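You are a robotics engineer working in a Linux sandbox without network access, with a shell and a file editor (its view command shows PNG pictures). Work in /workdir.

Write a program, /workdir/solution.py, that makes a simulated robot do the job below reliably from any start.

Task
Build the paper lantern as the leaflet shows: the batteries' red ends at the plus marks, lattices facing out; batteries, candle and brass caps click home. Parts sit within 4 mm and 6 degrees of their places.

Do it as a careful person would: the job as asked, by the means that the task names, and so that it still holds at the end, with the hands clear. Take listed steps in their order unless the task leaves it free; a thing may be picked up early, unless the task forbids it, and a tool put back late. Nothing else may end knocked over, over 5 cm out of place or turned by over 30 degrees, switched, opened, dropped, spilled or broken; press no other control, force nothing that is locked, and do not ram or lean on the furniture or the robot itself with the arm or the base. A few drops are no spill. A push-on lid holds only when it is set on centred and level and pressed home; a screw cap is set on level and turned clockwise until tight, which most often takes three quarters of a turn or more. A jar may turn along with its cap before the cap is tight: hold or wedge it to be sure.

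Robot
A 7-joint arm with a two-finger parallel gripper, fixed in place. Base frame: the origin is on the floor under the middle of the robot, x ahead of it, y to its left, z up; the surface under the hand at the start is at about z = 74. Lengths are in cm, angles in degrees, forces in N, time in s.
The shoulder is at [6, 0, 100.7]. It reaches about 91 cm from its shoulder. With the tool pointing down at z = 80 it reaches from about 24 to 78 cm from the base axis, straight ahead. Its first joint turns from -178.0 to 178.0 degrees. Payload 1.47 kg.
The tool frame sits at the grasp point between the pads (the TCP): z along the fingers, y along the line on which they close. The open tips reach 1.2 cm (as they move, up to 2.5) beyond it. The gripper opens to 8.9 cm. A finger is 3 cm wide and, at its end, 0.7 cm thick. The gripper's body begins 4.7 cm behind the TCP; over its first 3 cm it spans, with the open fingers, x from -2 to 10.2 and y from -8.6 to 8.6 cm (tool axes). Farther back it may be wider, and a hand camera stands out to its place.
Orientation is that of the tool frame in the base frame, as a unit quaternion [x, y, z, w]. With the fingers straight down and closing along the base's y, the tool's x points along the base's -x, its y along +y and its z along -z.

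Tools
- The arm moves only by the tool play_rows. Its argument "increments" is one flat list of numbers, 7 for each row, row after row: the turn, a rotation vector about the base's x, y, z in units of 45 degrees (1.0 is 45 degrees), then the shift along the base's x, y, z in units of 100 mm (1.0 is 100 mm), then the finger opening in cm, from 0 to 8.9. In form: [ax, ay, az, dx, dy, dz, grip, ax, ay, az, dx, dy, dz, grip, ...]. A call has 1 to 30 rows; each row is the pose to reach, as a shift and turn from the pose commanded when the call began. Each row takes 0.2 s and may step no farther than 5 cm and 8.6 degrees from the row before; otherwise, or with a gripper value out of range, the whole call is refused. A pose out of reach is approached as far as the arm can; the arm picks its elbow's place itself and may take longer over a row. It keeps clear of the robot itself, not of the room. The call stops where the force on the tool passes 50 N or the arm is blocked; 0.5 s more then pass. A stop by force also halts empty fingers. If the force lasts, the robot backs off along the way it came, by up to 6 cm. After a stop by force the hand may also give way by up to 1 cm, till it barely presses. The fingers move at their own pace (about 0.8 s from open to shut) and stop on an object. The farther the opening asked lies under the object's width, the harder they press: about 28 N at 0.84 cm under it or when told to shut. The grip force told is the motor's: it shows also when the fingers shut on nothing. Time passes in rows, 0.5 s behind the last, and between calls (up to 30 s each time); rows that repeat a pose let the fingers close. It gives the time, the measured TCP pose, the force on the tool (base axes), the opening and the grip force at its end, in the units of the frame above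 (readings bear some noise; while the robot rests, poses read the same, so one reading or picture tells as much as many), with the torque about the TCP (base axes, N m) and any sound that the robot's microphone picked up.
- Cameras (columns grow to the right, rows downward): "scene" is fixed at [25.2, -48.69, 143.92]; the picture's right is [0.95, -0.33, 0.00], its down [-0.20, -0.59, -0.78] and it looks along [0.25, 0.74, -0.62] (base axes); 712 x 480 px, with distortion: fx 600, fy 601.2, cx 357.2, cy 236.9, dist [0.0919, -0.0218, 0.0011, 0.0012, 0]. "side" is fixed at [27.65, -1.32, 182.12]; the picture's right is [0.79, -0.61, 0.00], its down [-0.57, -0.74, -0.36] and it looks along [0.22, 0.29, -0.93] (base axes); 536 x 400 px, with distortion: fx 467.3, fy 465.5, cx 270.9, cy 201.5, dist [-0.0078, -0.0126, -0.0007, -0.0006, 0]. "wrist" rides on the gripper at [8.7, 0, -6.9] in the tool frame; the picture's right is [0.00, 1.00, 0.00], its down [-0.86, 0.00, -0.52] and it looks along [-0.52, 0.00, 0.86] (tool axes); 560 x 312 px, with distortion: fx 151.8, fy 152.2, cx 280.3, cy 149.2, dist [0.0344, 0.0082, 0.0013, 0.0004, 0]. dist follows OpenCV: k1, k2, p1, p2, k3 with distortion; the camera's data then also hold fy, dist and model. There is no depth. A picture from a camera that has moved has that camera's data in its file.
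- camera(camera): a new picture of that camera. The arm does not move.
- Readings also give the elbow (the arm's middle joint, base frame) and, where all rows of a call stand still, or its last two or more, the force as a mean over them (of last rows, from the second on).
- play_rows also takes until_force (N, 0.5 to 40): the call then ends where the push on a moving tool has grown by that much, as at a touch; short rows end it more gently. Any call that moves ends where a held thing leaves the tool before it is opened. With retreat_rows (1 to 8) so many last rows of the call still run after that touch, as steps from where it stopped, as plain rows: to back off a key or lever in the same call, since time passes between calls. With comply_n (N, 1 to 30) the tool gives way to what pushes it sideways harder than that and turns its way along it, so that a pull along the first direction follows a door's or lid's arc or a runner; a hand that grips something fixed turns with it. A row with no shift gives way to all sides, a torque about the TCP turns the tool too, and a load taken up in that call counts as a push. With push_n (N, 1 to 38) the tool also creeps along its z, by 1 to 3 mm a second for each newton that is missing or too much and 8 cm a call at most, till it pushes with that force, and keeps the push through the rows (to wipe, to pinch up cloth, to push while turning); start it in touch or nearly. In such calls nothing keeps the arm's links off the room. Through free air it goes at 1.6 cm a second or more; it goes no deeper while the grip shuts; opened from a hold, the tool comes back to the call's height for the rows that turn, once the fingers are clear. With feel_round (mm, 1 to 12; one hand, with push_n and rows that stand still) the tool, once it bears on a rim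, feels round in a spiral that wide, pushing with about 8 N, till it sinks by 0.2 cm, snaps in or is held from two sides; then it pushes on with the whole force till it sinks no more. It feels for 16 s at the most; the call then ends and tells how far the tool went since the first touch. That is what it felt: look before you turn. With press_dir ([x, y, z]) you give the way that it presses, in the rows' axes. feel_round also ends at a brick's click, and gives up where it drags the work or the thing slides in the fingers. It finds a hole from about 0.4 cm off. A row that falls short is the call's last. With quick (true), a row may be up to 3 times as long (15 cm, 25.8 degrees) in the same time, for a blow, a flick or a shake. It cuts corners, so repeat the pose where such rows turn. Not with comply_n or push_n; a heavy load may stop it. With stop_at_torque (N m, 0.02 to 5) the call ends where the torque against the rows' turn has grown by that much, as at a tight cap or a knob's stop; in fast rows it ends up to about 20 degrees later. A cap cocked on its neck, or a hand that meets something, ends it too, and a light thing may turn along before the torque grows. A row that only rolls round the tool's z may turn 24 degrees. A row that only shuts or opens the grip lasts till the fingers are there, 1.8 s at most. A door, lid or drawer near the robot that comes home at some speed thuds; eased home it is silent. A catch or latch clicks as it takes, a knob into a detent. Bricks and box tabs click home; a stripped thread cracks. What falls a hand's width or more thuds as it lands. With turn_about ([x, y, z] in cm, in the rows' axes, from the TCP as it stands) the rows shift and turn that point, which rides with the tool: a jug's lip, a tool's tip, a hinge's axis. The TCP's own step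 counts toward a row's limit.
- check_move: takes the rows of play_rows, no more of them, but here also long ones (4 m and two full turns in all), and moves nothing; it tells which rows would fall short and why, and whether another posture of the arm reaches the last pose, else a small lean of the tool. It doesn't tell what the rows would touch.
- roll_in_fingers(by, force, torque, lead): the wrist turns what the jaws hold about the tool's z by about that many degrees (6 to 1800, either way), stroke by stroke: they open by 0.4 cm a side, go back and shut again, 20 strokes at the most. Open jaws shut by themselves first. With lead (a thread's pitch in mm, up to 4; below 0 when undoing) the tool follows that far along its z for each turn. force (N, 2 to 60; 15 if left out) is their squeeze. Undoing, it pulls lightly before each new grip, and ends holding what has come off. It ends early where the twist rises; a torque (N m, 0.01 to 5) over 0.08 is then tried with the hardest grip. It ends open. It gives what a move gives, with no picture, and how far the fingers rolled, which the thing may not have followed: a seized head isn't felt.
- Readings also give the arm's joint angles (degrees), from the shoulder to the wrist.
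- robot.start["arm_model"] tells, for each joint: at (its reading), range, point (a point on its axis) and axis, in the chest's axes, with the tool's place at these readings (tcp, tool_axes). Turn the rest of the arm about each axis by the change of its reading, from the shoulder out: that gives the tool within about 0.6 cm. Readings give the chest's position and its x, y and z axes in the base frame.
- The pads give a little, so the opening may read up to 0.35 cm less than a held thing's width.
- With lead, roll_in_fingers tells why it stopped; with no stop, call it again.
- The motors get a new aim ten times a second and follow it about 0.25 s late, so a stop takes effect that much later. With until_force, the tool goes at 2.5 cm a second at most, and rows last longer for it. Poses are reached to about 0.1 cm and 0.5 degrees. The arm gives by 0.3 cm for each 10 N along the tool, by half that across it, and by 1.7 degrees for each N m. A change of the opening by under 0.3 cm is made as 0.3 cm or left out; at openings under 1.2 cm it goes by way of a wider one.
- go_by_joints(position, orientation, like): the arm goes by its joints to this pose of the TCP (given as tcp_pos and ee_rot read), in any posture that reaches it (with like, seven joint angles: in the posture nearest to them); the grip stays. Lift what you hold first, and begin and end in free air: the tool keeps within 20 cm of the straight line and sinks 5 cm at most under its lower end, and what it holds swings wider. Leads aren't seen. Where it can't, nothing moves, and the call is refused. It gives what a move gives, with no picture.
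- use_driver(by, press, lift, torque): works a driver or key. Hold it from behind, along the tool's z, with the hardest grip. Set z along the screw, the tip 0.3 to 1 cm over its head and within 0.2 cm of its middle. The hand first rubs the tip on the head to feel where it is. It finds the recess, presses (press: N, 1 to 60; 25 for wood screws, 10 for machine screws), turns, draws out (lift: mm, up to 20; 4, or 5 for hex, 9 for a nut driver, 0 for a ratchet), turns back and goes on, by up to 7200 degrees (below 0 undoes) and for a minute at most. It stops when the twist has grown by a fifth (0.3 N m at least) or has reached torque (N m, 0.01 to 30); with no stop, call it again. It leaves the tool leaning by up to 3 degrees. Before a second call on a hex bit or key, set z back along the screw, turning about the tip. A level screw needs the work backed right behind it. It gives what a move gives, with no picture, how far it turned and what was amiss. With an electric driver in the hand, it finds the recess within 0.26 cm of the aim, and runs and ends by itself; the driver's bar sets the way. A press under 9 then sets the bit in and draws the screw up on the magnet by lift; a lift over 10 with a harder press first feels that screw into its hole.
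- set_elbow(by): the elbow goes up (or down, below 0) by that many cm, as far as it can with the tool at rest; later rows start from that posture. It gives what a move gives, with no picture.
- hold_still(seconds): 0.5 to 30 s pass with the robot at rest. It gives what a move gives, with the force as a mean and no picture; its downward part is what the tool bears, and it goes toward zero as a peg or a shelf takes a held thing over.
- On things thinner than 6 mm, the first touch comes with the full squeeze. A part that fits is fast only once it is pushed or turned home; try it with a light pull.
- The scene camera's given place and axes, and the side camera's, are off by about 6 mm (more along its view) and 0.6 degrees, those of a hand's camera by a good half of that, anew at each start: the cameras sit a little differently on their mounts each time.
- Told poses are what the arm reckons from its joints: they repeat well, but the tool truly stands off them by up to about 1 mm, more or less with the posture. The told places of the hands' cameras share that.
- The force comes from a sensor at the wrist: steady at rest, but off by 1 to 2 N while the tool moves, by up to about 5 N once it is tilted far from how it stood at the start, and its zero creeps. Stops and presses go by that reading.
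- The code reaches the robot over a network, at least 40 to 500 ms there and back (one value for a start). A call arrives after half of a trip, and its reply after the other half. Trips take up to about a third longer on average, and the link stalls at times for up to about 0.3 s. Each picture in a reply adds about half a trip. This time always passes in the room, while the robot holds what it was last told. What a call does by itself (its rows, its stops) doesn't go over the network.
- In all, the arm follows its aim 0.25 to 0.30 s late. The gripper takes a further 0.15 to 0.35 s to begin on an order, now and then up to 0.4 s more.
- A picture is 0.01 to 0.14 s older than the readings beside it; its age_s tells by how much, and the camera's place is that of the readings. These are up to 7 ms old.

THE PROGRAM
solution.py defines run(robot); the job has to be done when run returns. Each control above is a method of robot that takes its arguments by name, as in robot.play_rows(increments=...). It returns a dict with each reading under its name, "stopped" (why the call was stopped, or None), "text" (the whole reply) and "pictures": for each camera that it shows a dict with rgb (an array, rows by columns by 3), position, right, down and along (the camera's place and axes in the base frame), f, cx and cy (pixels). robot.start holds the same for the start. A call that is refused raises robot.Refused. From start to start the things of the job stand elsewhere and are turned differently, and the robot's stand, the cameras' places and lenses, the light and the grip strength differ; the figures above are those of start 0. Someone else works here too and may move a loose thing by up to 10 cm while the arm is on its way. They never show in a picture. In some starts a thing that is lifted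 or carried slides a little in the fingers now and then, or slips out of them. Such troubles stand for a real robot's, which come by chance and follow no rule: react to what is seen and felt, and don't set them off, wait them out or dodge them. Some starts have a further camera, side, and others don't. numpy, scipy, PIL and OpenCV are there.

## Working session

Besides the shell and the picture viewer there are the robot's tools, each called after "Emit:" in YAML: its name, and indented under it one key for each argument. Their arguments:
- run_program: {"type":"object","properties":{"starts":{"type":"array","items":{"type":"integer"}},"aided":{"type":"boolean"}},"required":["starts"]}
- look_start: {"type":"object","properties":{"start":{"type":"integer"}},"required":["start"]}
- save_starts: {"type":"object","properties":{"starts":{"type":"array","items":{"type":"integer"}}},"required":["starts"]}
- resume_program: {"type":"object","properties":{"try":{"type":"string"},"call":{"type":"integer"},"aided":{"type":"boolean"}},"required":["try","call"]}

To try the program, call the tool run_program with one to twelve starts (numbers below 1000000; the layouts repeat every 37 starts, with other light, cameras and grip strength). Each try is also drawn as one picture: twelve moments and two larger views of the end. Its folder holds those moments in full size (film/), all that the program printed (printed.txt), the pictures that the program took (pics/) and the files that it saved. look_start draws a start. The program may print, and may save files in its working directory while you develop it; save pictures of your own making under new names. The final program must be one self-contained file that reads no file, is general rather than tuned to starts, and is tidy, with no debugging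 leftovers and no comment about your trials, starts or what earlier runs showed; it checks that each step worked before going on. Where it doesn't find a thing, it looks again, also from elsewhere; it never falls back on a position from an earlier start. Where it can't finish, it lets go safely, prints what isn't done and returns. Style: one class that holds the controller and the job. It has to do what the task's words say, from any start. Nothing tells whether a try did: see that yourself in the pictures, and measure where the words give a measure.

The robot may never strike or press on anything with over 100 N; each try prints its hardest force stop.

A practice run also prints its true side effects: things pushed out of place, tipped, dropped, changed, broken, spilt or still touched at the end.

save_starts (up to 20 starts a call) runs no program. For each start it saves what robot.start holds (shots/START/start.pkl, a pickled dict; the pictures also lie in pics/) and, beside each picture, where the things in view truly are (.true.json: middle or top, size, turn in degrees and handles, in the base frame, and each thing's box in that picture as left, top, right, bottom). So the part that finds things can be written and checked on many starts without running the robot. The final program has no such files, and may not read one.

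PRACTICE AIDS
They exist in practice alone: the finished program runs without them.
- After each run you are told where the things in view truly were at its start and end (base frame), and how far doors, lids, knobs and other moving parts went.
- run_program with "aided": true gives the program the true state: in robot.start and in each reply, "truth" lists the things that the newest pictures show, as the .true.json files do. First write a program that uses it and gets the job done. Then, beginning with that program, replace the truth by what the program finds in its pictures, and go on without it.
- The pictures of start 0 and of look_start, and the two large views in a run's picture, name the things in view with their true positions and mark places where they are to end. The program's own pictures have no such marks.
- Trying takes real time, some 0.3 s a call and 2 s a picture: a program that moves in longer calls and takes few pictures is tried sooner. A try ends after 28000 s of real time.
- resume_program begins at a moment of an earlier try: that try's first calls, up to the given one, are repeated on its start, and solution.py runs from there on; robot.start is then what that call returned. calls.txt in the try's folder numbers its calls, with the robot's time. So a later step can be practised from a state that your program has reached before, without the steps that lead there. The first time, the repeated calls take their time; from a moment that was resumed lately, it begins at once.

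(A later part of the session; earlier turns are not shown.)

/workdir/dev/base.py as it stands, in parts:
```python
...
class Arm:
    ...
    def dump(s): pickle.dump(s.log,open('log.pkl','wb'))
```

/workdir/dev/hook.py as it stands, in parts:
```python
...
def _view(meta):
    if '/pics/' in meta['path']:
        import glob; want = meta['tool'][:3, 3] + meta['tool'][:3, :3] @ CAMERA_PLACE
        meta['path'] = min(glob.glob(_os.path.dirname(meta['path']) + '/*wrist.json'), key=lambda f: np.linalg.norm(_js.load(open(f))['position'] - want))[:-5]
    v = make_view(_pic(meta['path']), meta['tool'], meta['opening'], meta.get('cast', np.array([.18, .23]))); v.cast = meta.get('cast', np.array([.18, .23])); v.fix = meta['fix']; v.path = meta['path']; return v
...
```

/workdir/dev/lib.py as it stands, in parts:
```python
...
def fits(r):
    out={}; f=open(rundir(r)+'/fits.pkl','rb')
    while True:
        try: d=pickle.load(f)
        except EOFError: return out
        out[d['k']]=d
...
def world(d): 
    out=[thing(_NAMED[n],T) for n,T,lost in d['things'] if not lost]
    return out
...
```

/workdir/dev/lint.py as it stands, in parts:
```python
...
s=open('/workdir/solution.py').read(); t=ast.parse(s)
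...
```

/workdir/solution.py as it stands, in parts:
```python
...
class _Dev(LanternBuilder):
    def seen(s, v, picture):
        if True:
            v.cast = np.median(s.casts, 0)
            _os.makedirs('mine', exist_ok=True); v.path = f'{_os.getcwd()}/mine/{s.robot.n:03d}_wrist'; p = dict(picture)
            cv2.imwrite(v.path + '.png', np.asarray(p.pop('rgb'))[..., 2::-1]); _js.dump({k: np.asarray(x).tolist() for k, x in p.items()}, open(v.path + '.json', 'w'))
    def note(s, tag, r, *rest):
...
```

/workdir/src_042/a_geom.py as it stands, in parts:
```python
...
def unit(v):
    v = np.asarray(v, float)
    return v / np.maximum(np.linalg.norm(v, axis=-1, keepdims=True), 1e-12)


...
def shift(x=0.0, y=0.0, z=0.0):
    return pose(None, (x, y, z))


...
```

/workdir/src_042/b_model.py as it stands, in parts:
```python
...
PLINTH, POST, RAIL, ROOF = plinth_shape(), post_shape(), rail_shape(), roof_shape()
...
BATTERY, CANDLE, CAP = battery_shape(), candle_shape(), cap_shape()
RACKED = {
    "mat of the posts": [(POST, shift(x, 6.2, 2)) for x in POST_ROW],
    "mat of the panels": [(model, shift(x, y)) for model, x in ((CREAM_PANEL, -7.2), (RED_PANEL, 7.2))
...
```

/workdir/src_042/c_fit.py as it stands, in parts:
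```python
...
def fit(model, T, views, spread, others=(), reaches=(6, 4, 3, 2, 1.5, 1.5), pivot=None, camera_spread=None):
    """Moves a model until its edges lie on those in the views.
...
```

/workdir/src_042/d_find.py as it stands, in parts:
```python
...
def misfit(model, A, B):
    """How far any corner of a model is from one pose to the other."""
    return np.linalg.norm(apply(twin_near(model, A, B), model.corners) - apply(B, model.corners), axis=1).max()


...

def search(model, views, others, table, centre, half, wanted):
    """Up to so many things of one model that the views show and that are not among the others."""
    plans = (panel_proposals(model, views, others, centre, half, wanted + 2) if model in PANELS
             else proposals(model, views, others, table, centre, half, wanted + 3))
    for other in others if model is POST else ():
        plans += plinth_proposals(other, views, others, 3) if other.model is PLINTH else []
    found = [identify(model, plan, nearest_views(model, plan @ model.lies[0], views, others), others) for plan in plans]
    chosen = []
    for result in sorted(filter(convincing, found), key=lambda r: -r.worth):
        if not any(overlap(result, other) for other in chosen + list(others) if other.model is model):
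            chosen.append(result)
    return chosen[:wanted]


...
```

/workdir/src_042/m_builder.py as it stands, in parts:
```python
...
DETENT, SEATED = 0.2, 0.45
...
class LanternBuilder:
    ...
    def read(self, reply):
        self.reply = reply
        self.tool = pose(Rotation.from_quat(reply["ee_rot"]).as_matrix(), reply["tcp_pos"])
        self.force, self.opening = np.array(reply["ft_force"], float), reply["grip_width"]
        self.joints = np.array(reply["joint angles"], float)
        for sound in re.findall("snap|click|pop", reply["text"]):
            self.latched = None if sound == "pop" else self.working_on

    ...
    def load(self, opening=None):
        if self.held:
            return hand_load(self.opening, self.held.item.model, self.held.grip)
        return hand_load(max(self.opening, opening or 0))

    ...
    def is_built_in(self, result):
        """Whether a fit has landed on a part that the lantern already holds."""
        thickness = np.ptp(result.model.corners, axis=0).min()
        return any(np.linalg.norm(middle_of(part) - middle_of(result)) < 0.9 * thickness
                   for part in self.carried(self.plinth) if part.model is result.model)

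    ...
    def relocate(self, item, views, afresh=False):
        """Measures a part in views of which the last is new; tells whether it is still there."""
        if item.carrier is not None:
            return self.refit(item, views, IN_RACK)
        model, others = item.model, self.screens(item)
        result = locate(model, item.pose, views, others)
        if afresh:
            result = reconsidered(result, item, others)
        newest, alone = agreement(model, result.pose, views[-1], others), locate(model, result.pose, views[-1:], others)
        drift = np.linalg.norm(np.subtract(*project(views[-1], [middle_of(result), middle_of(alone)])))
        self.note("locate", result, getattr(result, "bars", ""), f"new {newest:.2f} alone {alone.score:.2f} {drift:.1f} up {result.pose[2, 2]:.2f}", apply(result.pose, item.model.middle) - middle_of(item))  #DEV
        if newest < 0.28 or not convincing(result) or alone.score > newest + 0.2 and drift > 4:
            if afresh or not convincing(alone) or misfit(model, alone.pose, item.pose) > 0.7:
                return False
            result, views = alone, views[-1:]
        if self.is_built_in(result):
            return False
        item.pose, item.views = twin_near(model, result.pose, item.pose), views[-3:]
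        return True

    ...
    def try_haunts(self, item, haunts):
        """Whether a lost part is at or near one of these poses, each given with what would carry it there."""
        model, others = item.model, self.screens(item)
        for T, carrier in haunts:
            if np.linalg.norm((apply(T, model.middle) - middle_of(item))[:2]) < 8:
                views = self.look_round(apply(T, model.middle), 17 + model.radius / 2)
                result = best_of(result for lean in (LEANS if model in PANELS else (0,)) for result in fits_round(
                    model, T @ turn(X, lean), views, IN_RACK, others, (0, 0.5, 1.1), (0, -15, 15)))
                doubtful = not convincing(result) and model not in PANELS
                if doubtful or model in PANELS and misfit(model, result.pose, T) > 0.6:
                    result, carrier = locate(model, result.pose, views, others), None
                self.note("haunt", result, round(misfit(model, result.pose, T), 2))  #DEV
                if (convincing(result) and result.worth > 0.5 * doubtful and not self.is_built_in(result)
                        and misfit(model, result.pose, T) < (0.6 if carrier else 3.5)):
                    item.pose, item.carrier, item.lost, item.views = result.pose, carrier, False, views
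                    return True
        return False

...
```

```bash
cd /workdir && sed -n 441,880p src/m_builder.py
```

```text
            result = best
            self.note("slid", judged(result, [view], ()), vec(inverse(pivot) @ result.pose @ inverse(T) @ pivot)[::2])  #DEV
        held.grip = straightened(inverse(view.tool) @ result.pose, held.manner)
        held.item.pose = view.tool @ held.grip
        return judged(result, [view], ())

    def has_slid(self, allowed=0.6):
        """Whether the held part lies much otherwise than when the fingers closed on it."""
        held = self.held
        distance, angle = apart(held.taken @ shift(*held.manner.anchor), held.grip @ shift(*held.manner.anchor))
        return distance > allowed or angle > 2.5 or held.shaky

    def pick(self, item, plan):
        """Takes a thing as planned and lifts it; tells whether the plan still fitted it."""
        planned = item.pose @ plan.grasp
        self.travel(standoff(item, planned), plan.opening)
        if not self.relocate(item, item.views + [self.snap()]):
            item.lost = True
            self.inspect(item)
            return False
        tool = item.pose @ plan.grasp
        distance, angle = apart(planned, tool)
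        if distance > 0.6 or angle > 7:
            return False
        before, close = standoff(item, tool), tool @ shift(z=-0.6)
        self.line(before)
        self.play(straight_leg(before, close, 0.4) + straight_leg(close, tool, 0.15), until_force=5)
        if apart(self.tool, tool)[0] > 0.25:
            self.line(before)
            raise RuntimeError(f"the fingers met something at a {item.model.name}")
        self.set_fingers(plan.manner.thinnest - 0.9)
        if not plan.manner.thinnest - 0.3 < self.opening < plan.manner.width + (0.3 if plan.manner.cost else 0.11):
            self.set_fingers(plan.opening)
            self.line(before)
            raise RuntimeError(f"the fingers did not get hold of a {item.model.name}")
        grip = straightened(inverse(self.tool) @ item.pose, plan.manner)
        self.held = SimpleNamespace(item=item, grip=grip, taken=grip, manner=plan.manner, origin=item.pose,
                                    width=min(self.opening, plan.manner.thinnest), shaky=False)
        item.haunts, item.carrier, item.views = [(item.pose, item.carrier)], None, []
        self.rise(lift_of(item) + 1.5, 0.8)
        self.check_hold()
        seen = self.measure_hold(self.snap())
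        if self.held.shaky or seen.score < 0.4 and seen.colour < 0.1:
            self.held.grip = grip
            self.put_back()
            raise RuntimeError(f"a {item.model.name} was badly held")
        return True

    def let_go(self, rise):
        """Opens the fingers a little and draws them up."""
        held, self.held = self.held, None
        held.item.pose = self.tool @ held.grip
        self.set_fingers(held.manner.width + RELEASE)
        self.rise(rise, 1.2)

    def lower(self, goal, force=4.0, step=0.1):
        """Goes slowly to a pose or to a touch before it; gives the height that is left."""
        self.line(goal, step, until_force=force)
        self.check_hold()
        return self.tool[2, 3] - goal[2, 3]

    def touch_down(self, place):
        """Lowers the held thing until it bears on something, with the tool at about this pose."""
        self.travel(moved(place, HOVER * Z))
        if self.lower(moved(place, 0.7 * Z), 4, 0.5) > 0.3:
            self.rise(0.5)
        self.lower(moved(place, -1.0 * Z), 3, 0.08)

    def square_up(self, stand):
        """Lets the held panel settle on its lower edge between loosened fingers, and takes it anew, upright."""
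        held = self.held
        held.manner, panel = FROM_TOP, self.tool @ held.grip
        panel = flat(*panel[:2, 3], stand[2, 3], bearing(panel[:3, 0]))
        upright = panel @ shift(z=held.manner.anchor[2]) @ turn(X if held.grip[0, 0] > 0 else Y, 180)
        self.set_fingers(held.manner.width + RELEASE)
        self.play(straight_leg(self.aim, upright, 0.4, 3), until_force=6)
        self.set_fingers(held.manner.width - 0.9)
        panel = inverse(self.tool) @ panel
        self.rise(HOVER, 0.8)
        self.check_hold()
        view, spread = self.snap(), (0.3, 0.01, 0.03, 0.2, 0.2, 0.3)
        result = max((fit(held.item.model, view.tool @ panel @ shift(x), [view], spread, (), (4, 3, 2, 1.5, 1.5))
                      for x in np.arange(-1.5, 1.6, 0.25)), key=lambda other: other.score)
        self.note("squared", judged(result, [view], ()), vec(inverse(view.tool @ panel) @ result.pose))  #DEV
        held.grip = held.taken = straightened(inverse(view.tool) @ result.pose, held.manner)
        held.origin, held.width, held.shaky = stand, self.opening, False

    def set_aside(self, plan):
        """Puts the held thing on a free place; a panel, which can't stand alone, is only taken anew there."""
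        item, corners = self.held.item, self.held.item.model.corners

        def place():
            T = plan.goal @ inverse(self.held.grip)
            if np.ptp(apply(plan.goal, corners)[:, 2]) < 13:
                T = pose(plan.place[:3, :3], (plan.place @ inverse(self.held.grip @ plan.grasp))[:3, 3])
            ground, lowest = (apply(at, corners)[:, 2].min() for at in (plan.goal, T @ self.held.grip))
            return moved(T, (ground - lowest) * Z)

        self.travel(moved(place(), HOVER * Z))
        self.measure_hold(self.snap())
        self.touch_down(place())
        item.moves, item.examined, item.haunts = item.moves + 1, False, [(plan.goal, None)]
        if item.model in PANELS:
            return self.square_up(plan.goal)
        self.let_go(HOVER + 2)
        item.pose = plan.goal

    def push(self, item, start, by):
        """Pushes a part gently along the ground with the shut fingers."""
        item.shunned.append(start)
        self.travel(start @ shift(z=-6), 0)
        if self.line(start, 0.25, until_force=4):
            self.line(moved(start, by), 0.2, until_force=8)
            item.pose, item.examined = moved(item.pose, (self.tool - start)[:3, 3] * (1, 1, 0)), False
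        self.line(self.aim @ shift(z=-6), 0.6, until_force=8)

    def put_back(self):
        """Lets the held thing go where it was taken."""
        if self.held:
            self.touch_down(self.held.origin @ inverse(self.held.grip))
            self.let_go(HOVER + 2)

    # ------------------------------------------------------------ mounting

    def enter(self, seat_tool, seat):
        """Feels round a seat until the held part dips into it; gives the tool's pose at the seat."""
        depth, first = min(0.7, seat.entry - 0.05), 2 * seat.tries % 7
        for offset in SEARCH_PATTERN[first:] + SEARCH_PATTERN[:first]:
            T = moved(seat_tool, (*offset, 0))
            if self.lower(moved(T, (seat.entry + 0.35) * Z), 5, 0.5) > 0.3:
                break
            left = self.lower(moved(T, (seat.entry - depth) * Z))
            self.note("probe", None, np.round(offset, 2), round(left, 2), vec(self.tool @ inverse(self.aim))[3:], (self.tool - self.aim)[:3, 3], self.force)  #DEV
            if left < depth - (0.35 if seat.entry > 1 else 0.05):
                return T
            self.line(moved(T, (seat.entry + 0.35) * Z))
        raise RuntimeError(f"a {seat.model.name} did not go into its seat")

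    def enter_grooves(self, panel):
        """Dips one lower corner of the held panel into its groove, then the other; gives the tool's pose at the seat.

        The panel then weaves on its way down, so that a post which it has only pushed aside falls back over it.
        """
        side = np.sign(self.held.grip[0, 0])
        corner, to_tool = shift(side * 5.45), inverse(self.held.grip)

        def at(height, along, lean, first, second):
            slant = turn(Z, np.degrees(side * (first - second) / 10.9)) @ turn(Y, side * lean)
            return panel @ shift(side * along, first, 12 + height) @ corner @ slant @ inverse(corner) @ to_tool

        for first in ACROSS:
            if self.lower(at(0.35, -0.12, 4.5, first, 0), 4, 0.5) > 0.3:
                raise RuntimeError("a panel met something over its grooves")
            left = self.lower(at(-0.5, -0.12, 4.5, first, 0), 3, 0.08)
            self.note("corner A", None, first, round(left, 2), apply(inverse(panel) @ self.tool @ self.held.grip, [(side * 5.45, 0, 0), (-side * 5.45, 0, 0)]).ravel(), self.force, self.reply["ft_torque"])  #DEV
            if left < 0.2:
                break
            self.line(at(0.35, -0.12, 4.5, first, 0))
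        else:
            raise RuntimeError("a panel did not go into its first groove")
        for second, along in zip(ACROSS, itertools.cycle((0.15, 0.25, 0.25))):
            self.line(at(-0.5, along, 4.5, first, second))
            self.play(straight_leg(self.aim, at(-0.55, along, 0, first, second), 1, 0.45), until_force=3)
            corners = apply(inverse(panel) @ self.tool @ self.held.grip, [(side * 5.45, 0, 0), (-side * 5.45, 0, 0)])
            self.note("corner B", None, second, corners.ravel(), self.force, self.reply["ft_torque"], bool(self.reply["stopped"]))  #DEV
            if corners[1, 2] < 11.7:
                weave = [(0.3 * np.sin(a), -0.7 - a / 3.5) for a in np.linspace(0, 4 * np.pi, 17)]
                self.play([at(height, 0, 0, across, across) for across, height in weave], until_force=6)
                return panel @ to_tool
            self.line(at(-0.5, along, 4.5, first, second))
        raise RuntimeError("a panel did not go into its second groove")

    def work_in(self, T, seat):
        """Lowers the held part to its seat, with small circles where it may hang on an edge; gives the height left."""
        least, most = WORKING.get(seat.key[0], (0, 4))
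        x, y = self.plinth.pose[:3, 0], self.plinth.pose[:3, 1] * (seat.model is not BATTERY)
        for count, radius in enumerate((0.2, 0.3, 0.45, 0.6, None)):
            left = self.lower(moved(T, -0.3 * Z), 4) - 0.3
            self.note("lowered", None, round(left, 2), self.force)  #DEV
            if count == most or count >= least and left < 0.2:
                return left
            centre = moved(T, (left - 0.15) * Z)
            circles = [moved(centre, radius * (np.cos(a) * x + np.sin(a) * y)) for a in np.linspace(0, 4 * np.pi, 13)]
            self.play(circles + [centre])

    def interlock(self, T):
        """Sways the held rail on its pins under a light push until its notches take; gives the height left.

        The posts lean along with it, so the circles have to be wide before one rail slides on the other.
        """
        for count, radius in enumerate((*SWAYS, None)):
            left = self.lower(moved(T, -0.4 * Z), 4) - 0.4
            self.note("lowered", None, round(left, 2), self.force)  #DEV
            if 0.12 < left < 0.5:
                left = self.lower(moved(T, -0.8 * Z), 10, 0.15) - 0.8
                self.note("lowered", None, f"H{left:.2f}", self.force)  #DEV
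            if left < 0.18 or radius is None:
                return left
            centre, angles = moved(T, (left - 0.25) * Z), (-1) ** count * np.linspace(0, 2.4 * np.pi, 30)
            radii = radius * np.minimum(1, np.minimum(np.arange(30), np.arange(30)[::-1]) / 3)
            circles = np.c_[radii * np.cos(angles), radii * np.sin(angles), np.zeros(30)]
            self.play([moved(centre, self.plinth.pose[:3, :3] @ offset) for offset in circles])
            self.note("swayed", None, radius, round(self.tool[2, 3] - T[2, 3], 2), self.force, self.reply["ft_torque"])  #DEV

    def sits(self, item, seat, views):
        """Whether the views show a part in its seat, ready to be pressed home if it has to click."""
        self.measure_plinth(views)
        model, others = item.model, self.screens(item)
        T = moved(self.plinth.pose @ seat.pose, DETENT * (model.name in PRESSING) * Z)
        guesses = ((0, 0, 0), (0.6, 0, 0), (0.3, 0.4, 0), (0.3, -0.4, 0), (0.4, 0, 9), (0.4, 0, -9))
        guesses += ((0, 0, 180),) * (model is RAIL)
        results = [fit_level(model, moved(T, up * Z) @ turn(Y, np.degrees(slant / model.radius)) @ turn(X, roll), views,
                             (0.2, 0.2, 0.15, 2, 2, 2), others, (4, 3, 2, 1.5, 1.5)) for up, slant, roll in guesses]
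        benefit = 0.18 if model.name in PRESSING else 0.05
        result = max(results, key=lambda other: other.score + benefit * (other is results[0]))
        self.note("check", result, round(misfit(model, result.pose, T), 2), apply(result.pose, model.middle) - apply(T, model.middle), np.round([r.score for r in results], 2))  #DEV
        item.pose = result.pose
        return result.score > 0.3 and result.colour > 0.25 and misfit(model, result.pose, T) < SEATED

    def press_home(self, item, seat):
        """Presses a part down with the finger tips until it clicks."""
        top, opening = PRESSING[item.model.name]
        point, room = (self.plinth.pose @ seat.pose)[:3, 3] + top * Z, room_of(self.others(item))
        poses = [hand_pose(point + tip_reach(opening) * Z, bearing(self.plinth.pose[:3, 0]) + k * 90) for k in range(4)]
        T = min(poses, key=lambda T: strain(T) + apart(T, self.aim)[1] / 100
                + 9 * (gap(T, hand_load(opening), room) < LEAST_GAP))
        self.travel(moved(T, 3 * Z), opening)
        for _ in range(3):
            self.line(moved(T, 1.2 * Z))
            self.lower(moved(T, -0.2 * Z), 5, 0.15)
            touch = self.aim
            while item is not self.latched and self.force[2] < 39 and self.tool[2, 3] > T[2, 3] - 0.9:
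                deeper = np.clip((42 - self.force[2]) / 30, 0.12, 0.3)
                if not self.line(moved(self.aim, np.r_[GIVE * self.force[:2], -deeper]), 0.2):
                    break
            self.note("pressed", None, item is self.latched, round(self.tool[2, 3] - T[2, 3], 2), self.force, self.opening)  #DEV
            self.play(straight_leg(self.aim, touch, 0.4) + straight_leg(touch, moved(T, 3 * Z), 1.5))
            if item is self.latched:
                return
        raise RuntimeError(f"a {item.model.name} did not click home")

    def hover(self, plan):
        """Brings the held part over its seat, by what the camera shows of both; gives the fit of the part."""
        def wanted():
            return moved(self.plinth.pose @ plan.goal @ inverse(self.held.grip), plan.rise * Z)

        for _ in range(4):
            self.travel(wanted())
            view = self.snap()
            seen = self.measure_hold(view)
            if not self.measure_plinth([view]):
                self.find_plinth()
                raise RuntimeError("the plinth was not where it had been")
            distance, angle = apart(self.aim, wanted())
            if distance < 0.5 and angle < 3:
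                break
        return seen

    def insert(self, goal, seat):
        """Works the held part into its seat."""
        model = seat.model
        T = self.enter_grooves(goal) if model in PANELS else self.enter(goal @ inverse(self.held.grip), seat)
        if self.tool[2, 3] > T[2, 3] + 1.7:
            self.lower(moved(T, 0.8 * Z), 5, 0.3)
        left = self.interlock(T) if model is RAIL else self.work_in(T, seat)
        if left > 0.8:
            raise RuntimeError(f"a {model.name} stuck on its way down")

    def secure(self, item, seat):
        """Notes a part that sits in its seat as built, after pressing it home if it has to click."""
        if item.model.name in PRESSING and item is not self.latched:
            self.press_home(item, seat)
        item.pose, item.carrier, seat.part = self.plinth.pose @ seat.pose, self.plinth, item

    def mount(self, plan):
        """Carries the held part to its seat and puts it in."""
        item, seat = self.held.item, plan.seat
        item.haunts.insert(0, (self.plinth.pose @ seat.pose, None))
        well_seen = self.hover(plan).score > 0.55
        if self.held.shaky or item.model in PANELS and self.has_slid(3 if well_seen else 0.6):
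            raise RuntimeError(f"a {item.model.name} has slid in the fingers")
        goal = self.plinth.pose @ plan.goal
        try:
            self.insert(goal, seat)
        except RuntimeError:
            self.rise(max(1, goal[2, 3] + plan.rise - (self.aim @ self.held.grip)[2, 3]) if self.held else 4, 1.0)
            self.check_hold()
            raise
        finally:
            seat.tries += 1
        self.let_go(7)
        if not (self.sits(item, seat, [self.snap()])
                or self.sits(item, seat, self.look_round(middle_of(item), 18 + item.model.radius))):
            self.inspect(item)
            measured = item.pose
            if not self.sits(item, seat, item.views):
                item.pose = measured
                raise RuntimeError(f"a {item.model.name} does not sit in its place")
        self.secure(item, seat)

    # ------------------------------------------------------------ the job

    def plan_for(self, item, seats):
        plans = (best_plan(item, seats, self.plinth, self.things, self.table, self.held, slack) for slack in (0, 0.15))
        return next(filter(None, plans), None)

    def deliver(self, plan, seats):
        """Takes the held part where the plan says; after a mishap it tries anew, then sets the part down."""
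        item = self.held.item
        for attempt in range(9):
            try:
                if plan.seat:
                    self.mount(plan)
                else:
                    self.set_aside(plan)
                take_anew = False
            except RuntimeError:
                self.note("MISHAP", None, __import__("sys").exc_info()[1])  #DEV
                if not self.held:
                    raise
                item.shunned += [plan.place] * (not self.has_slid())
                patience = 0 if item.model in PANELS else 3 if item.model is POST else 1
                take_anew = attempt > patience or self.held.shaky or item.model in PANELS and self.has_slid()
            plan = self.held and (take_anew and self.plan_for(item, []) or self.plan_for(item, seats))
            if not plan:
                break
            self.note("replan", None, plan.seat and plan.seat.key, f"cost {plan.cost:.1f} tilt {tilt_of(plan.place):.0f}", plan.place[:3, 3])  #DEV
        self.put_back()

    def choose(self, seats):
        """The loose part to take next for some seats; one that lies on the plinth comes first."""
        model = seats[0].model

        def rank(item):
            in_the_way = np.abs(apply(inverse(self.plinth.pose), middle_of(item))[:2]).max() < 8
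            distance = reach_to(middle_of(item))
            return item.failures - 3 * in_the_way, -distance if model in PANELS else distance

        for _ in range(3):
            loose = [item for item in self.things if item.model is model and item.carrier is not self.plinth]
            if model is RAIL:
                for item in loose:
                    if not item.examined:
                        with contextlib.suppress(RuntimeError):
                            self.inspect(item)
                loose = sorted(loose, key=lambda item: -item.pose[2, 2] * seats[0].pose[2, 2])[:len(seats)]
            if loose:
                return min(loose, key=rank)
            self.search_table(model)
        raise RuntimeError(f"no {model.name} was found")

    def fetch(self, item, seats):
        """One attempt at putting a part into one of the seats, or at making it ready for that."""
        item.failures += 1
        self.working_on = item
        self.inspect(item)
        for seat in seats:
            if item.failures % 3 and misfit(item.model, item.pose, self.plinth.pose @ seat.pose) < SEATED:
                return self.secure(item, seat)
        for _ in range(3):
            plan = self.plan_for(item, seats)
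            if plan is None and has_fallen(item):
                item.pose = item.pose @ UPENDED
                plan = self.plan_for(item, seats)
            if plan is None:
                return self.make_room(item, seats)
            self.note("plan", None, item.model.name, plan.seat and plan.seat.key, f"cost {plan.cost:.1f} open {plan.opening:.1f} gap {plan.gap:.2f} tilt {tilt_of(item.pose @ plan.grasp):.0f}/{tilt_of(plan.place):.0f}", vec(plan.grasp))  #DEV
            tool = item.pose @ plan.grasp
            try:
                taken = self.pick(item, plan)
            except RuntimeError:
                item.shunned.append(tool)
                raise
            if taken:
                item.failures = 0
                scooped = item.model in PANELS and plan.manner.cost
                return self.deliver(scooped and self.plan_for(item, []) or plan, seats)

    def make_room(self, item, seats):
        """Sets aside a neighbour that keeps the hand from a part, or else pushes the part to where it can be taken."""
        for other in self.neighbours(item) if seats and item.failures < 3 else ():
            if best_plan(item, seats, self.plinth, self.others(other), self.table):
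                self.note("MAKING ROOM", None, item.model.name, other.model.name)  #DEV
                return self.fetch(other, [])
        lying = item.carrier is None and np.ptp(apply(item.pose, item.model.corners)[:, 2]) < 7
        plan = push_plan(item, seats, self.plinth, self.things, self.table) if lying and seats else None
        if plan is None:
            raise RuntimeError(f"there is no way to take a {item.model.name}")
        self.note("PUSHING", None, item.model.name, middle_of(item), plan[1], round(float(tilt_of(plan[0]))))  #DEV
        self.push(item, *plan)

    def build(self):
        if self.plinth is None:  #DEV
            self.survey()  #DEDENT
        for name, seats in self.steps:
            for _ in range(5 * len(seats) + 6):
                free = [seat for seat in seats if seat.part is None]
                if free:
                    self.checkpoint(name)  #DEV
                    item = self.choose(free)
                    try:
                        self.fetch(item, free)
                    except RuntimeError:
                        self.note("TROUBLE", None, __import__("sys").exc_info()[1])  #DEV
                        if self.held or item.failures > 7:
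                            raise
            if any(seat.part is None for seat in seats):
                raise RuntimeError(f"the {name} are not all in place")

    def withdraw(self):
        """Takes the hand up and away, after setting down on the spot what it still holds."""
        if self.held:
            lowest = apply(self.aim @ self.held.grip, self.held.item.model.corners)[:, 2].min()
            self.line(moved(self.aim, (TABLE - lowest) * Z), 0.3, until_force=3)
            self.let_go(2)
        self.follow_route(raised(self.place_about_axis(), 110))

    def run(self):
        for task in (self.build, self.put_back, self.withdraw):
            try:
                task()
            except (RuntimeError, self.robot.Refused) as trouble:
                print("Stopped:", trouble)
        missing = [name for name, seats in self.steps if any(seat.part is None for seat in seats)]
        print("Not done: " + ", ".join(missing) if missing else "The lantern is built.")


def run(robot):
    LanternBuilder(robot).run()
```

```bash
cd /workdir && cat dev/t75.py; echo ------; cat dev/t76.py; echo ------; cat dev/lib.py; echo -----; cat build.py; ls runs | tail -60 | tr '\n' ' '; nproc
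```

```text
"cross-edge scores of rails: holds and seat checks, true ones and false ones"
exec(open('/workdir/dev/lib.py').read())
keep=np.abs(unit(RAIL.steps)[:,0])<.5
X_=SimpleNamespace(**{**vars(RAIL),**{k:getattr(RAIL,k)[keep] for k in ('points','steps','n1','n2','sharp')}})
def cross(T,views,others): 
    r=fit(X_,T,views,(0.15,0.03,0.05,.2,.2,.2),others,(3,2,1.5)); return r.score,r.seen
runs=sorted(r.split('/')[-1] for p in ('036','041','042','038') for r in glob.glob(f'/workdir/runs/{p}_*'))[int(sys.argv[1])::2]
out=[]
for run in runs:
    for d in fits(run).values():
        if d['model']!='rail' or d['tag'] not in ('hold','check'): continue
        views=[_view(dict(m)) for m in d['views']]; T=d['pose']
        others=[] if d['tag']=='hold' else [t for t in world(d) if not(t.model is RAIL and misfit(RAIL,t.pose,T)<1)]
        full=fit(RAIL,T,views,[.01]*6,others,(1.5,))
        neg=[cross(T@shift(x),views,others) for x in (-6,-4,-2.5,2.5)]
        out.append((run,d['n'],d['tag'],len(views),full.score,*cross(T,views,others),neg))
pickle.dump(out,open(f'/tmp/x{sys.argv[1]}.pkl','wb'))
------
"cross-edge scores of rails: holds and seat checks, true ones and false ones"
exec(open('/workdir/dev/lib.py').read())
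keep=np.abs(unit(RAIL.steps)[:,0])<.5
X_=SimpleNamespace(**{**vars(RAIL),**{k:getattr(RAIL,k)[keep] for k in ('points','steps','n1','n2','sharp')}})
def cross(T,views,others): 
    r=fit(X_,T,views,(0.15,0.03,0.05,.2,.2,.2),others,(3,2,1.5)); return r.score,r.seen
runs=sorted(r.split('/')[-1] for p in ('036','041','042','038') for r in glob.glob(f'/workdir/runs/{p}_*'))[int(sys.argv[1])::2]
out=[]
for run in runs:
    for d in fits(run).values():
        if d['model']!='rail' or d['tag'] not in ('locate',): continue
        views=[_view(dict(m)) for m in d['views']]; T=d['pose']
        others=[] if d['tag']=='hold' else [t for t in world(d) if not(t.model is RAIL and misfit(RAIL,t.pose,T)<1)]
        full=fit(RAIL,T,views,[.01]*6,others,(1.5,))
        neg=[cross(T@shift(x),views,others) for x in (-5,3)]
        out.append((run,d['n'],d['tag'],len(views),full.score,*cross(T,views,others),neg))
pickle.dump(out,open(f'/tmp/y{sys.argv[1]}.pkl','wb'))
------
import sys,glob,pickle; sys.path.insert(0,'/workdir')
for _f in sorted(glob.glob('/workdir/src/*.py'))+['/workdir/dev/hook.py']: exec(compile(open(_f).read(),_f,'exec'))
from tl import save,up,tile,load,truth
np.set_printoptions(precision=2,suppress=True,linewidth=170)
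def oldlog(run):
    out=[]
    for p in pickle.load(open(f'/workdir/runs/{run}/log.pkl','rb')):
        w=p['f']<200
        v=make_view(p,pose(p['R'],p['p']),p['g']); v.name=p['name']; v.wrist=w; v.truth=p.get('truth'); out.append(v)
    return out
def rundir(r): return sorted(glob.glob(f'/workdir/runs/{r}*'),key=len)[0]
def fits(r):
    out={}; f=open(rundir(r)+'/fits.pkl','rb')
    while True:
        try: d=pickle.load(f)
        except EOFError: return out
        out[d['k']]=d
def ck(r,n):
    b=ck0(r,n)
    for t in b.things: t.__dict__.setdefault("shunned",[]); t.__dict__.setdefault("haunts",[]); t.__dict__.setdefault("examined",True)
    return b
def ck0(r,n):
    b=LanternBuilder.__new__(LanternBuilder); b.__dict__.update(_U(open(f'{rundir(r)}/ck_{n}.pkl','rb')).load()); b.note=lambda *a:None; b.__dict__.setdefault('casts',[np.array([.18,.23])]); return b
def world(d): 
    out=[thing(_NAMED[n],T) for n,T,lost in d['things'] if not lost]
    return out
def draw(view,items,k=4,others=(),pad=14,box=None,gam=.8):
    pts=[]
    for m,T in items:
        sh=visible_edges(view,m,T,others); pts.append(project(view,apply(T,m.points[sh])))
    P=np.vstack(pts) if pts else np.zeros((0,2))
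    if box is None:
        Q=P if len(P) else project(view,apply(items[0][1],items[0][0].corners))
        lo=np.clip(Q.min(0)-pad,0,view.size-20).astype(int);hi=np.clip(Q.max(0)+pad,lo+20,view.size).astype(int)
    else: lo,hi=np.array(box[:2]),np.array(box[2:])
    if k>20: k=k/max(hi-lo)
    im=up((255*(view.smooth[lo[1]:hi[1],lo[0]:hi[0]].clip(0,255)/255)**gam).astype(np.uint8),k)
    for u in P: cv2.circle(im,tuple(np.round(((u-lo+.5)*k-.5)*16).astype(int)),13,(0,255,255),-1,cv2.LINE_AA,4)
    return im
def plane(v,T,r1,r2,k,grid=1.):
    "picture of the xy plane of T"
    a,b=np.meshgrid(np.arange(r1[0],r1[1],1/k),np.arange(r2[1],r2[0],-1/k))
    m=project(v,apply(T,np.dstack([a,b,0*a]))).astype(np.float32)
    im=cv2.remap(v.smooth,m,None,cv2.INTER_CUBIC).clip(0,255);im=(255*(im/255)**.7).astype(np.uint8)
    for x in np.arange(np.ceil(r1[0]/grid),r1[1]/grid)*grid:
        for y in np.arange(np.ceil(r2[0]/grid),r2[1]/grid)*grid: cv2.circle(im,(int(round((x-r1[0])*k)),int(round((r2[1]-y)*k))),2 if x%1==0 and y%1==0 else 1,(0,255,255) if x and y else (255,0,255),-1)
    return im
def rayd(v,uv):
    K=np.array([[v.focal[0],0,v.centre[0]],[0,v.focal[1],v.centre[1]],[0,0,1]])
    n=cv2.undistortPointsIter(np.array(uv,float).reshape(-1,1,2),K,v.dist,None,None,(3,50,1e-9))[:,0]
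    return unit(np.c_[n,np.ones(len(n))]@camera_of(v)[:3,:3].T)
def onz(v,uv,z):
    d=rayd(v,uv);c=camera_of(v)[:3,3];return c+d*((z-c[2])/d[:,2:])
def picview(run,n,b,opening=0.5):
    path=f'{rundir(run)}/pics/{n:03d}_wrist'; p=_pic(path); v=make_view(p,np.eye(4),opening,np.median(getattr(b,'casts',[[.18,.23]]),0)); v.tool=v.told@inverse(b.camera); v.fix=b.fix; v.path=path; return v
-----
"usage: build.py final | build.py [stop=NAME] [resume=RUN:CALL]"
import sys,glob
src=''.join(open(f).read() for f in sorted(glob.glob('/workdir/src/*.py')))
if sys.argv[1:]==['final']:
    out=[]
    for l in src.split('\n'):
        if l.endswith('#DEV'): continue
        if l.endswith('#DEDENT'): l=l[4:-len('  #DEDENT')]
        out.append(l)
    src='\n'.join(out)
else:
    c=dict(a.split('=') for a in sys.argv[1:])
    if 'resume' in c: r,n=c['resume'].split(':'); c['resume']=(r,int(n))
    src+=f'\nCONFIG={c!r}\n'+open('/workdir/dev/hook.py').read()
compile(src,'solution.py','exec'); open('/workdir/solution.py','w').write(src); print(len(src.split('\n')),'lines')
036_start99 037_start40 037_start41 037_start42 037_start43 037_start44 037_start45 037_start46 037_start47 037_start48 037_start49 037_start50 037_start51 038_start41 038_start42 038_start43 038_start44 038_start48 038_start49 038_start51 038_start52 038_start53 038_start54 038_start55 038_start56 039_start105 039_start106 039_start107 039_start108 039_start109 039_start110 039_start111 039_start112 039_start113 039_start114 040_start41 041_start100 041_start101 041_start108 041_start93 041_start94 041_start95 041_start96 041_start97 041_start98 041_start99 042_start94 042_start95 042_start97 042_start99 043_start115 043_start116 043_start117 043_start118 043_start119 043_start120 043_start121 043_start122 043_start123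 043_start124 2
```

```bash
cd /workdir && cat src/a_geom.py | sed -n 100,214p
```

```text
    hull = ConvexHull(corners)
    edges = []
    for face, others in enumerate(hull.neighbors):
        for k, other in enumerate(others):
            n1, n2 = hull.equations[face, :3], hull.equations[other, :3]
            if other > face and n1 @ n2 < 0.99999:
                edges.append((*corners[np.delete(hull.simplices[face], k)], n1, n2))
    _, distinct = np.unique(np.round(hull.equations, 3) + 0.0, axis=0, return_index=True)
    middle = (corners.min(0) + corners.max(0)) / 2
    corners = corners[hull.vertices]
    return SimpleNamespace(corners=corners, planes=hull.equations[distinct], edges=edges, middle=middle,
                           radius=np.linalg.norm(corners - middle, axis=1).max(),
                           skin=np.vstack([corners] + [along_edge(a, b, 0.5) for a, b, _, _ in edges]))


def block(xs, ys, zs):
    """A box; a single number stands for that much to either side."""
    spans = [(-s, s) if np.isscalar(s) else s for s in (xs, ys, zs)]
    return solid(list(itertools.product(*spans)))


def ring(radius, z, count=24):
    a = np.arange(count) * 2 * np.pi / count
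    return np.c_[radius * np.cos(a), radius * np.sin(a), np.full(count, z)]


def lathe(profile, count=24):
    """A round solid about z, from pairs of radius and height."""
    return solid(np.vstack([ring(r, z, count) for r, z in profile]))


def placed(T, body):
    return SimpleNamespace(planes=body.planes @ inverse(T), middle=apply(T, body.middle), radius=body.radius)


def loop(points, normal):
    """A closed line drawn on a face."""
    points = np.asarray(points, float)
    return [(a, b, normal, normal) for a, b in zip(points, np.roll(points, -1, 0))]


def band(radius, z):
    """A line drawn round a cylinder."""
    starts = ring(radius, z)
    ends = np.roll(starts, -1, 0)
    normals = unit((starts + ends) * (1, 1, 0))
    return list(zip(starts, ends, normals, normals))


def square(x, y, z, half):
    return [(x - half, y - half, z), (x + half, y - half, z), (x + half, y + half, z), (x - half, y + half, z)]


def depth_in(body, points):
    """How far points lie inside a solid; below zero outside."""
    return -(points @ body.planes[:, :3].T + body.planes[:, 3]).max(-1)


def shape(name, solids, marks=(), plain=(), spacing=0.3, middle=None, **traits):
    """A model, with points spread along the edges that its solids leave in the open.

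    marks are further edges; plain solids take up room but have no edges worth looking for.
    """
    rows = []
    for owner, edges in [(body, body.edges) for body in solids] + [(None, marks)]:
        for a, b, n1, n2 in edges:
            points = along_edge(a, b, spacing)
            free = np.ones(len(points), bool)
            for body in solids:
                if owner is not None and body is not owner:
                    for n, m in ((n1, n2), (n2, n1)):
                        free &= depth_in(body, points + 0.01 * (n - unit(m - (m @ n) * n))) < 0
            sharp = owner is None or n1 @ n2 < 0.7
            rows += [np.r_[p, (b - a) / len(points), n1, n2, sharp] for p in points[free]]
    rows = np.array(rows)
    solids = [*solids, *plain]
    corners = np.vstack([body.corners for body in solids])
    middle = (corners.min(0) + corners.max(0)) / 2 if middle is None else np.array(middle, float)
    return SimpleNamespace(name=name, solids=solids, corners=corners, middle=middle,
                           radius=np.linalg.norm(corners - middle, axis=1).max(),
                           points=rows[:, :3], steps=rows[:, 3:6], n1=rows[:, 6:9], n2=rows[:, 9:12],
                           sharp=rows[:, 12] > 0, **traits)


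def joined(base, parts):
    """A model with the edges and solids of further ones, given as (model, pose), added to it."""
    whole, parts = SimpleNamespace(**vars(base)), [(base, np.eye(4)), *parts]
    whole.solids = [placed(T, body) for model, T in parts for body in model.solids]
    whole.points = np.vstack([apply(T, model.points) for model, T in parts])
    whole.sharp = np.concatenate([model.sharp for model, _ in parts])
    for name in ("steps", "n1", "n2"):
        setattr(whole, name, np.vstack([getattr(model, name) @ T[:3, :3].T for model, T in parts]))
    whole.radius = np.linalg.norm(whole.points - base.middle, axis=1).max()
    return whole


def blocked(solids, eye, points, grow=0.0):
    """Which points the solids hide from the eye; all in the solids' frame."""
    rays = points - eye
    lengths = np.linalg.norm(rays, axis=1)
    rays = rays / lengths[:, None]
    hidden = np.zeros(len(points), bool)
    for body in solids:
        to = body.middle - eye
        near = np.flatnonzero((to @ to - (rays @ to) ** 2 < (body.radius + 2 * abs(grow)) ** 2) & ~hidden)
        if len(near):
            rate = rays[near] @ body.planes[:, :3].T
            rate[np.abs(rate) < 1e-9] = 1e-9
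            t = (grow - body.planes[:, :3] @ eye - body.planes[:, 3]) / rate
            enter = np.where(rate < 0, t, 0).max(1)
            leave = np.minimum(np.where(rate > 0, t, np.inf).min(1), lengths[near])
            hidden[near] = enter < leave
    return hidden
```

```bash
cd /workdir && cat > dev/t79.py <<'EOF'
"cross-edge scores of rails: found / haunt fits, and newest view of locate fits"
exec(open('/workdir/dev/lib.py').read())
keep=np.abs(unit(RAIL.steps)[:,0])<.5
X_=SimpleNamespace(**{**vars(RAIL),**{k:getattr(RAIL,k)[keep] for k in ('points','steps','n1','n2','sharp')}})
def cross(T,views,others): 
    r=fit(X_,T,views,(0.15,0.03,0.05,.2,.2,.2),others,(3,2,1.5)); return r.score,r.seen
runs=sorted(r.split('/')[-1] for p in ('034','035','036','037','041','042','038') for r in glob.glob(f'/workdir/runs/{p}_*'))[int(sys.argv[1])::2]
out=[]
for run in runs:
    try: F=fits(run)
    except Exception as e: continue
    for d in F.values():
        if d['model']!='rail' or d['tag'] not in ('found','haunt'): continue
        try: views=[_view(dict(m)) for m in d['views']]
        except Exception as e: continue
        T=d['pose']
        others=[t for t in world(d) if not(t.model is RAIL and misfit(RAIL,t.pose,T)<1)]
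        full=fit(RAIL,T,views,[.01]*6,others,(1.5,))
        out.append((run,d['n'],d['tag'],len(views),full.score,*cross(T,views,others),cross(T@shift(4),views,others)[0]))
pickle.dump(out,open(f'/tmp/z{sys.argv[1]}.pkl','wb'))
EOF
(timeout 550 python dev/t79.py 0 & timeout 550 python dev/t79.py 1; wait); python - <<'EOF'
import pickle,numpy as np
o=pickle.load(open('/tmp/z0.pkl','rb'))+pickle.load(open('/tmp/z1.pkl','rb'))
print(len(o))
a=np.array([r[4:] for r in o]); print(np.percentile(a,[0,1,5,25,50,95,99,100],axis=0).round(2))
for r in sorted(o,key=lambda r:r[5])[:14]: print(r[:4],np.round(r[4:],2))
EOF
```

```text
417
[[1.1000e-01 9.0000e-02 1.4340e+01 3.0000e-02]
 [2.8000e-01 1.4000e-01 3.8610e+01 7.0000e-02]
 [3.5000e-01 2.0000e-01 6.4250e+01 8.0000e-02]
 [5.1000e-01 3.2000e-01 1.3630e+02 1.1000e-01]
 [6.5000e-01 6.2000e-01 1.8861e+02 1.4000e-01]
 [7.9000e-01 7.8000e-01 2.7620e+02 2.5000e-01]
 [8.2000e-01 8.2000e-01 3.4659e+02 3.3000e-01]
 [8.5000e-01 8.4000e-01 3.6084e+02 3.8000e-01]]
('037_start48', 587, 'found', 3) [ 0.3   0.09 25.35  0.09]
('038_start43', 490, 'found', 2) [ 0.47  0.1  45.08  0.15]
('037_start43', 898, 'haunt', 2) [1.1000e-01 1.1000e-01 1.4239e+02 7.0000e-02]
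('038_start56', 467, 'haunt', 2) [1.5000e-01 1.1000e-01 1.5695e+02 4.0000e-02]
('038_start43', 594, 'found', 2) [ 0.5   0.14 34.58  0.15]
('038_start43', 602, 'found', 2) [ 0.51  0.15 40.84  0.13]
('037_start48', 729, 'found', 3) [ 0.44  0.15 38.19  0.09]
('038_start49', 715, 'found', 2) [ 0.34  0.15 80.97  0.14]
('037_start47', 632, 'found', 3) [  0.48   0.16 148.2    0.19]
('037_start47', 672, 'found', 3) [ 0.5   0.16 88.17  0.12]
('038_start43', 448, 'found', 2) [ 0.45  0.16 65.12  0.2 ]
('038_start51', 458, 'found', 3) [ 0.44  0.16 78.2   0.25]
('037_start51', 639, 'haunt', 2) [  0.31   0.17 113.48   0.24]
('037_start47', 433, 'haunt', 2) [  0.32   0.17 121.88   0.17]
```

```bash
cd /workdir && cp -r src src_043 && cat > dev/p50.py <<'EOF'
def sub(f,a,b):
    p='/workdir/src/'+f; s=open(p).read(); assert s.count(a)==1,(f,a,s.count(a)); open(p,'w').write(s.replace(a,b))
sub('a_geom.py','''def blocked(solids, eye, points, grow=0.0):
''','''def crosswise(model):
    """A model with only those of its edges that run across its x."""
    part, across = SimpleNamespace(**vars(model)), np.abs(unit(model.steps)[:, 0]) < 0.5
    for name in ("points", "steps", "n1", "n2", "sharp"):
        setattr(part, name, getattr(model, name)[across])
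    return part


def blocked(solids, eye, points, grow=0.0):
''')
sub('b_model.py','''RACKED = {
''','''RAIL_ENDS = crosswise(RAIL)
RACKED = {
''')
sub('d_find.py','''def search(model, views, others, table, centre, half, wanted):
''','''def right_lengthwise(result, others=()):
    """Whether a rail's ends and notches show where a fit has them; its long edges fit anywhere along it."""
    spread = (0.15, 0.03, 0.05, 0.2, 0.2, 0.2)
    return result.model is not RAIL or fit(RAIL_ENDS, result.pose, result.views, spread, others, (3, 2, 1.5)).score > 0.3


def search(model, views, others, table, centre, half, wanted):
''')
sub('m_builder.py','''        if self.is_built_in(result):
            return False
''','''        if self.is_built_in(result) or not right_lengthwise(result, others):
            self.note("REJECTED", result)  #DEV
            return False
''')
sub('m_builder.py','''                        and misfit(model, result.pose, T) < (0.6 if carrier else 3.5)):
''','''                        and misfit(model, result.pose, T) < (0.6 if carrier else 3.5)
                        and right_lengthwise(result, others)):
''')
sub('m_builder.py','''        if self.held.shaky or seen.score < 0.4 and seen.colour < 0.1:
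''','''        if self.held.shaky or seen.score < 0.4 and seen.colour < 0.1 or not (plan.manner.cost or right_lengthwise(seen)):
''')
sub('m_builder.py','''        return result.score > 0.3 and result.colour > 0.25 and misfit(model, result.pose, T) < SEATED
''','''        shown = result.score > 0.3 and result.colour > 0.25 and right_lengthwise(result, others)
        return shown and misfit(model, result.pose, T) < SEATED
''')
sub('m_builder.py','''f"the {name} are not all in place"''','''f"the step '{name}' could not be finished"''')
EOF
python dev/p50.py && python build.py final && python dev/lint.py; awk 'length>120{print FILENAME": "FNR": "length}' solution.py; time python dev/t78.py
```

```text
2416 lines
unused def __init__
single kw return_index; single kw borderMode; single kw endpoint; single kw borderType; single kw orientation; single kw flags; 
fields never read ['plain', 'spacing']
1032 121 return result.model is not RAIL or fit(RAIL_ENDS, result.pos
2046 121 if self.held.shaky or seen.score < 0.4 and seen.colour < 0.1
solution.py: 1032: 121
solution.py: 2046: 121
cal 0.5250667507069843 [-0.06  0.14 -0.34 -0.04  0.15 -0.35] [0.17 0.22]
[46.57 10.86 80.24] [ 0.2   0.   -0.98 -0.98 -0.02 -0.21 -0.02  1.   -0.  ] 0.5100216332447312 0.7022806377635477 0.3961391467124198 False
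307_wrist colour 0.65 agree 0.59 nearest proposal 11.5
311_wrist colour 0.88 agree 0.55 nearest proposal 1.7
313_wrist colour 0.71 agree 0.55 nearest proposal 15.6
315_wrist colour 0.74 agree 0.44 nearest proposal 26.0
322_wrist colour 0.61 agree 0.5 nearest proposal 26.8
324_wrist colour 0.53 agree 0.37 nearest proposal 5.0
336_wrist colour 0.69 agree 0.43 nearest proposal 27.5
338_wrist colour 0.69 agree 0.49 nearest proposal 26.2
real	0m4.216s
user	0m4.356s
sys	0m0.166s
```

```bash
cd /workdir && grep -l "panel_proposals\|window_poses\|search(" dev/t*.py | tr '\n' ' '; for f in $(grep -l "panel_proposals\|window_poses" dev/t*.py | tail -4); do echo "== $f"; cat $f | head -30; done; grep -c "" /dev/null; grep -h "found.*panel" runs/03[3-9]*/log.txt runs/04*/log.txt 2>/dev/null | wc -l; grep -l "found.*cream" runs/0[34]*/log.txt | tr '\n' ' '
```

```text
dev/t28.py dev/t29.py dev/t43.py dev/t45.py dev/t46.py dev/t54.py dev/t56.py dev/t57.py dev/t64.py dev/t68.py dev/t78.py dev/t9.py == dev/t56.py
exec(open('/workdir/dev/t55.py').read())
ims=[]
for tag,b,item,views,new in drops(sys.argv[1],sys.argv[2:]):
    oth=b.screens(); m=item.model; print(tag,new,'ghost',middle_of(item))
    for k,v in enumerate(views):
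        for T in window_poses(m,v):
            e=apply(T,m.middle)-new[0]
            if np.linalg.norm(e)<6:
                r=fit_level(m,T,nearest_views(m,T,views,oth),ROUGH,oth,(8,6,4,3,2)); r2=identify(m,r.pose,nearest_views(m,T,views,oth),oth)
                print(' ',k,e,f'tilt{angle_between(T[:3,2],Z):.0f}',f'-> s{r.score:.2f} c{r.colour:.2f}',middle_of(r)-new[0],f'-> s{r2.score:.2f} c{r2.colour:.2f} n{r2.seen:.0f}',middle_of(r2)-new[0],f'tilt{angle_between(r2.pose[:3,2],Z):.0f}',convincing(r2))
== dev/t57.py
exec(open('/workdir/dev/t55.py').read())
ims=[]
for tag,b,item,views,new in drops('034',['83:342','83:361','86:118','88:281']):
    oth=b.screens(); m=item.model
    rs=[]
    for v in views:
        for T in window_poses(m,v):
            if np.linalg.norm(apply(T,m.middle)-new[0])<1.5 and abs(abs(T[2,2])-abs(np.cos(np.radians(new[2]))))<.2:
                rs.append(identify(m,T,nearest_views(m,T,views,oth),oth))
    r=best_of(rs); print(tag,r.score,middle_of(r)-new[0])
    for v in sorted(views,key=lambda v:-abs(unit(camera_of(v)[:3,3]-middle_of(r))@r.pose[:3,1])/np.linalg.norm(camera_of(v)[:3,3]-middle_of(r)))[:1]:
        side=np.sign((camera_of(v)[:3,3]-middle_of(r))@r.pose[:3,1])
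        ims.append(plane(v,r.pose@shift(0,.3*side,5.9)@turn(X,90),(-7,7),(-7,7),45))
save('t1',tile(ims,2))
== dev/t78.py
"043_115 offline"
exec(open('/workdir/dev/lib.py').read())
run='043_start115'; d=rundir(run)
ns=sorted(int(f.split('/')[-1].split('_')[0]) for f in glob.glob(d+'/pics/*wrist.png'))
n=[int(x.split()[0]) for x in open(rundir('038_start41')+'/log.txt') if '--- cream' in x][-1]; b=ck('038_start41',n)
b.casts=[colour_cast(_pic(f'{d}/pics/{k:03d}_wrist')['rgb']) for k in ns[:5]]; b.fix=np.eye(4)
cal=[picview(run,k,b,8) for k in ns[5:9]]
for _ in range(2): r=fit(PLINTH,b.plinth.pose,cal,(.2,.2,.03,.1,.1,.5),[],(8,6,4,3,2,1.5,1.5),camera_spread=(.4,.4,.6,.5,.5,.5))
b.fix=cal[0].fix
item=next(t for t in b.things if t.model.name=='cream panel' and t.carrier is not b.plinth); item.lost=True; item.carrier=None; others=b.screens(item)
calls=[int(l.split()[0]) for l in open(d+'/calls.txt') if l.split()[-1]=='camera']; num=dict(zip(calls,ns[1:]))
V=lambda c: picview(run,num[c],b,0)
if sys.argv[0].endswith('t78.py'):
  print('cal',r.score,vec(b.fix),np.median(b.casts,0))
  vs=[V(c) for c in (267,271,273,275,281,283,295,297)]; m=item.model
  res=best_of(fit_level(m,flat(46.7,10.9,80.2,yaw)@turn(X,lean)@turn(Y,90)@shift(z=-5.9),vs,ROUGH,others,(8,6,4,3,2,1.5)) for yaw in (-100,-90,-80,80,90,100) for lean in (-20,-10,0,10,20))
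  res=locate(m,res.pose,vs,others); print(middle_of(res),res.pose[:3,:3].T.ravel(),res.score,res.colour,res.worth,convincing(res)); pickle.dump(res.pose,open('/tmp/p115.pkl','wb'))
  ims=[]
  for v in vs:
    ws=list(window_poses(m,v)); print(v.path[-9:],'colour',round(colour_match(m,res.pose,[v],others),2),'agree',round(agreement(m,res.pose,v,others),2),'nearest proposal',min([round(np.linalg.norm(apply(T,m.middle)-middle_of(res)),1) for T in ws] or [99]))
    a=draw(v,[(m,res.pose)],230,others); sm=v.smooth; v.smooth=np.dstack([v.materials[m.face[0][0]]]*3).astype(np.float32); ims.append(np.vstack([a,draw(v,[(m,res.pose)],230,others)])); v.smooth=sm
  save('t1',tile(ims,8))
0
122
runs/034_start86/log.txt runs/034_start88/log.txt runs/035_start83/log.txt runs/035_start84/log.txt runs/035_start85/log.txt runs/035_start86/log.txt runs/035_start87/log.txt runs/035_start88/log.txt runs/035_start90/log.txt 
```

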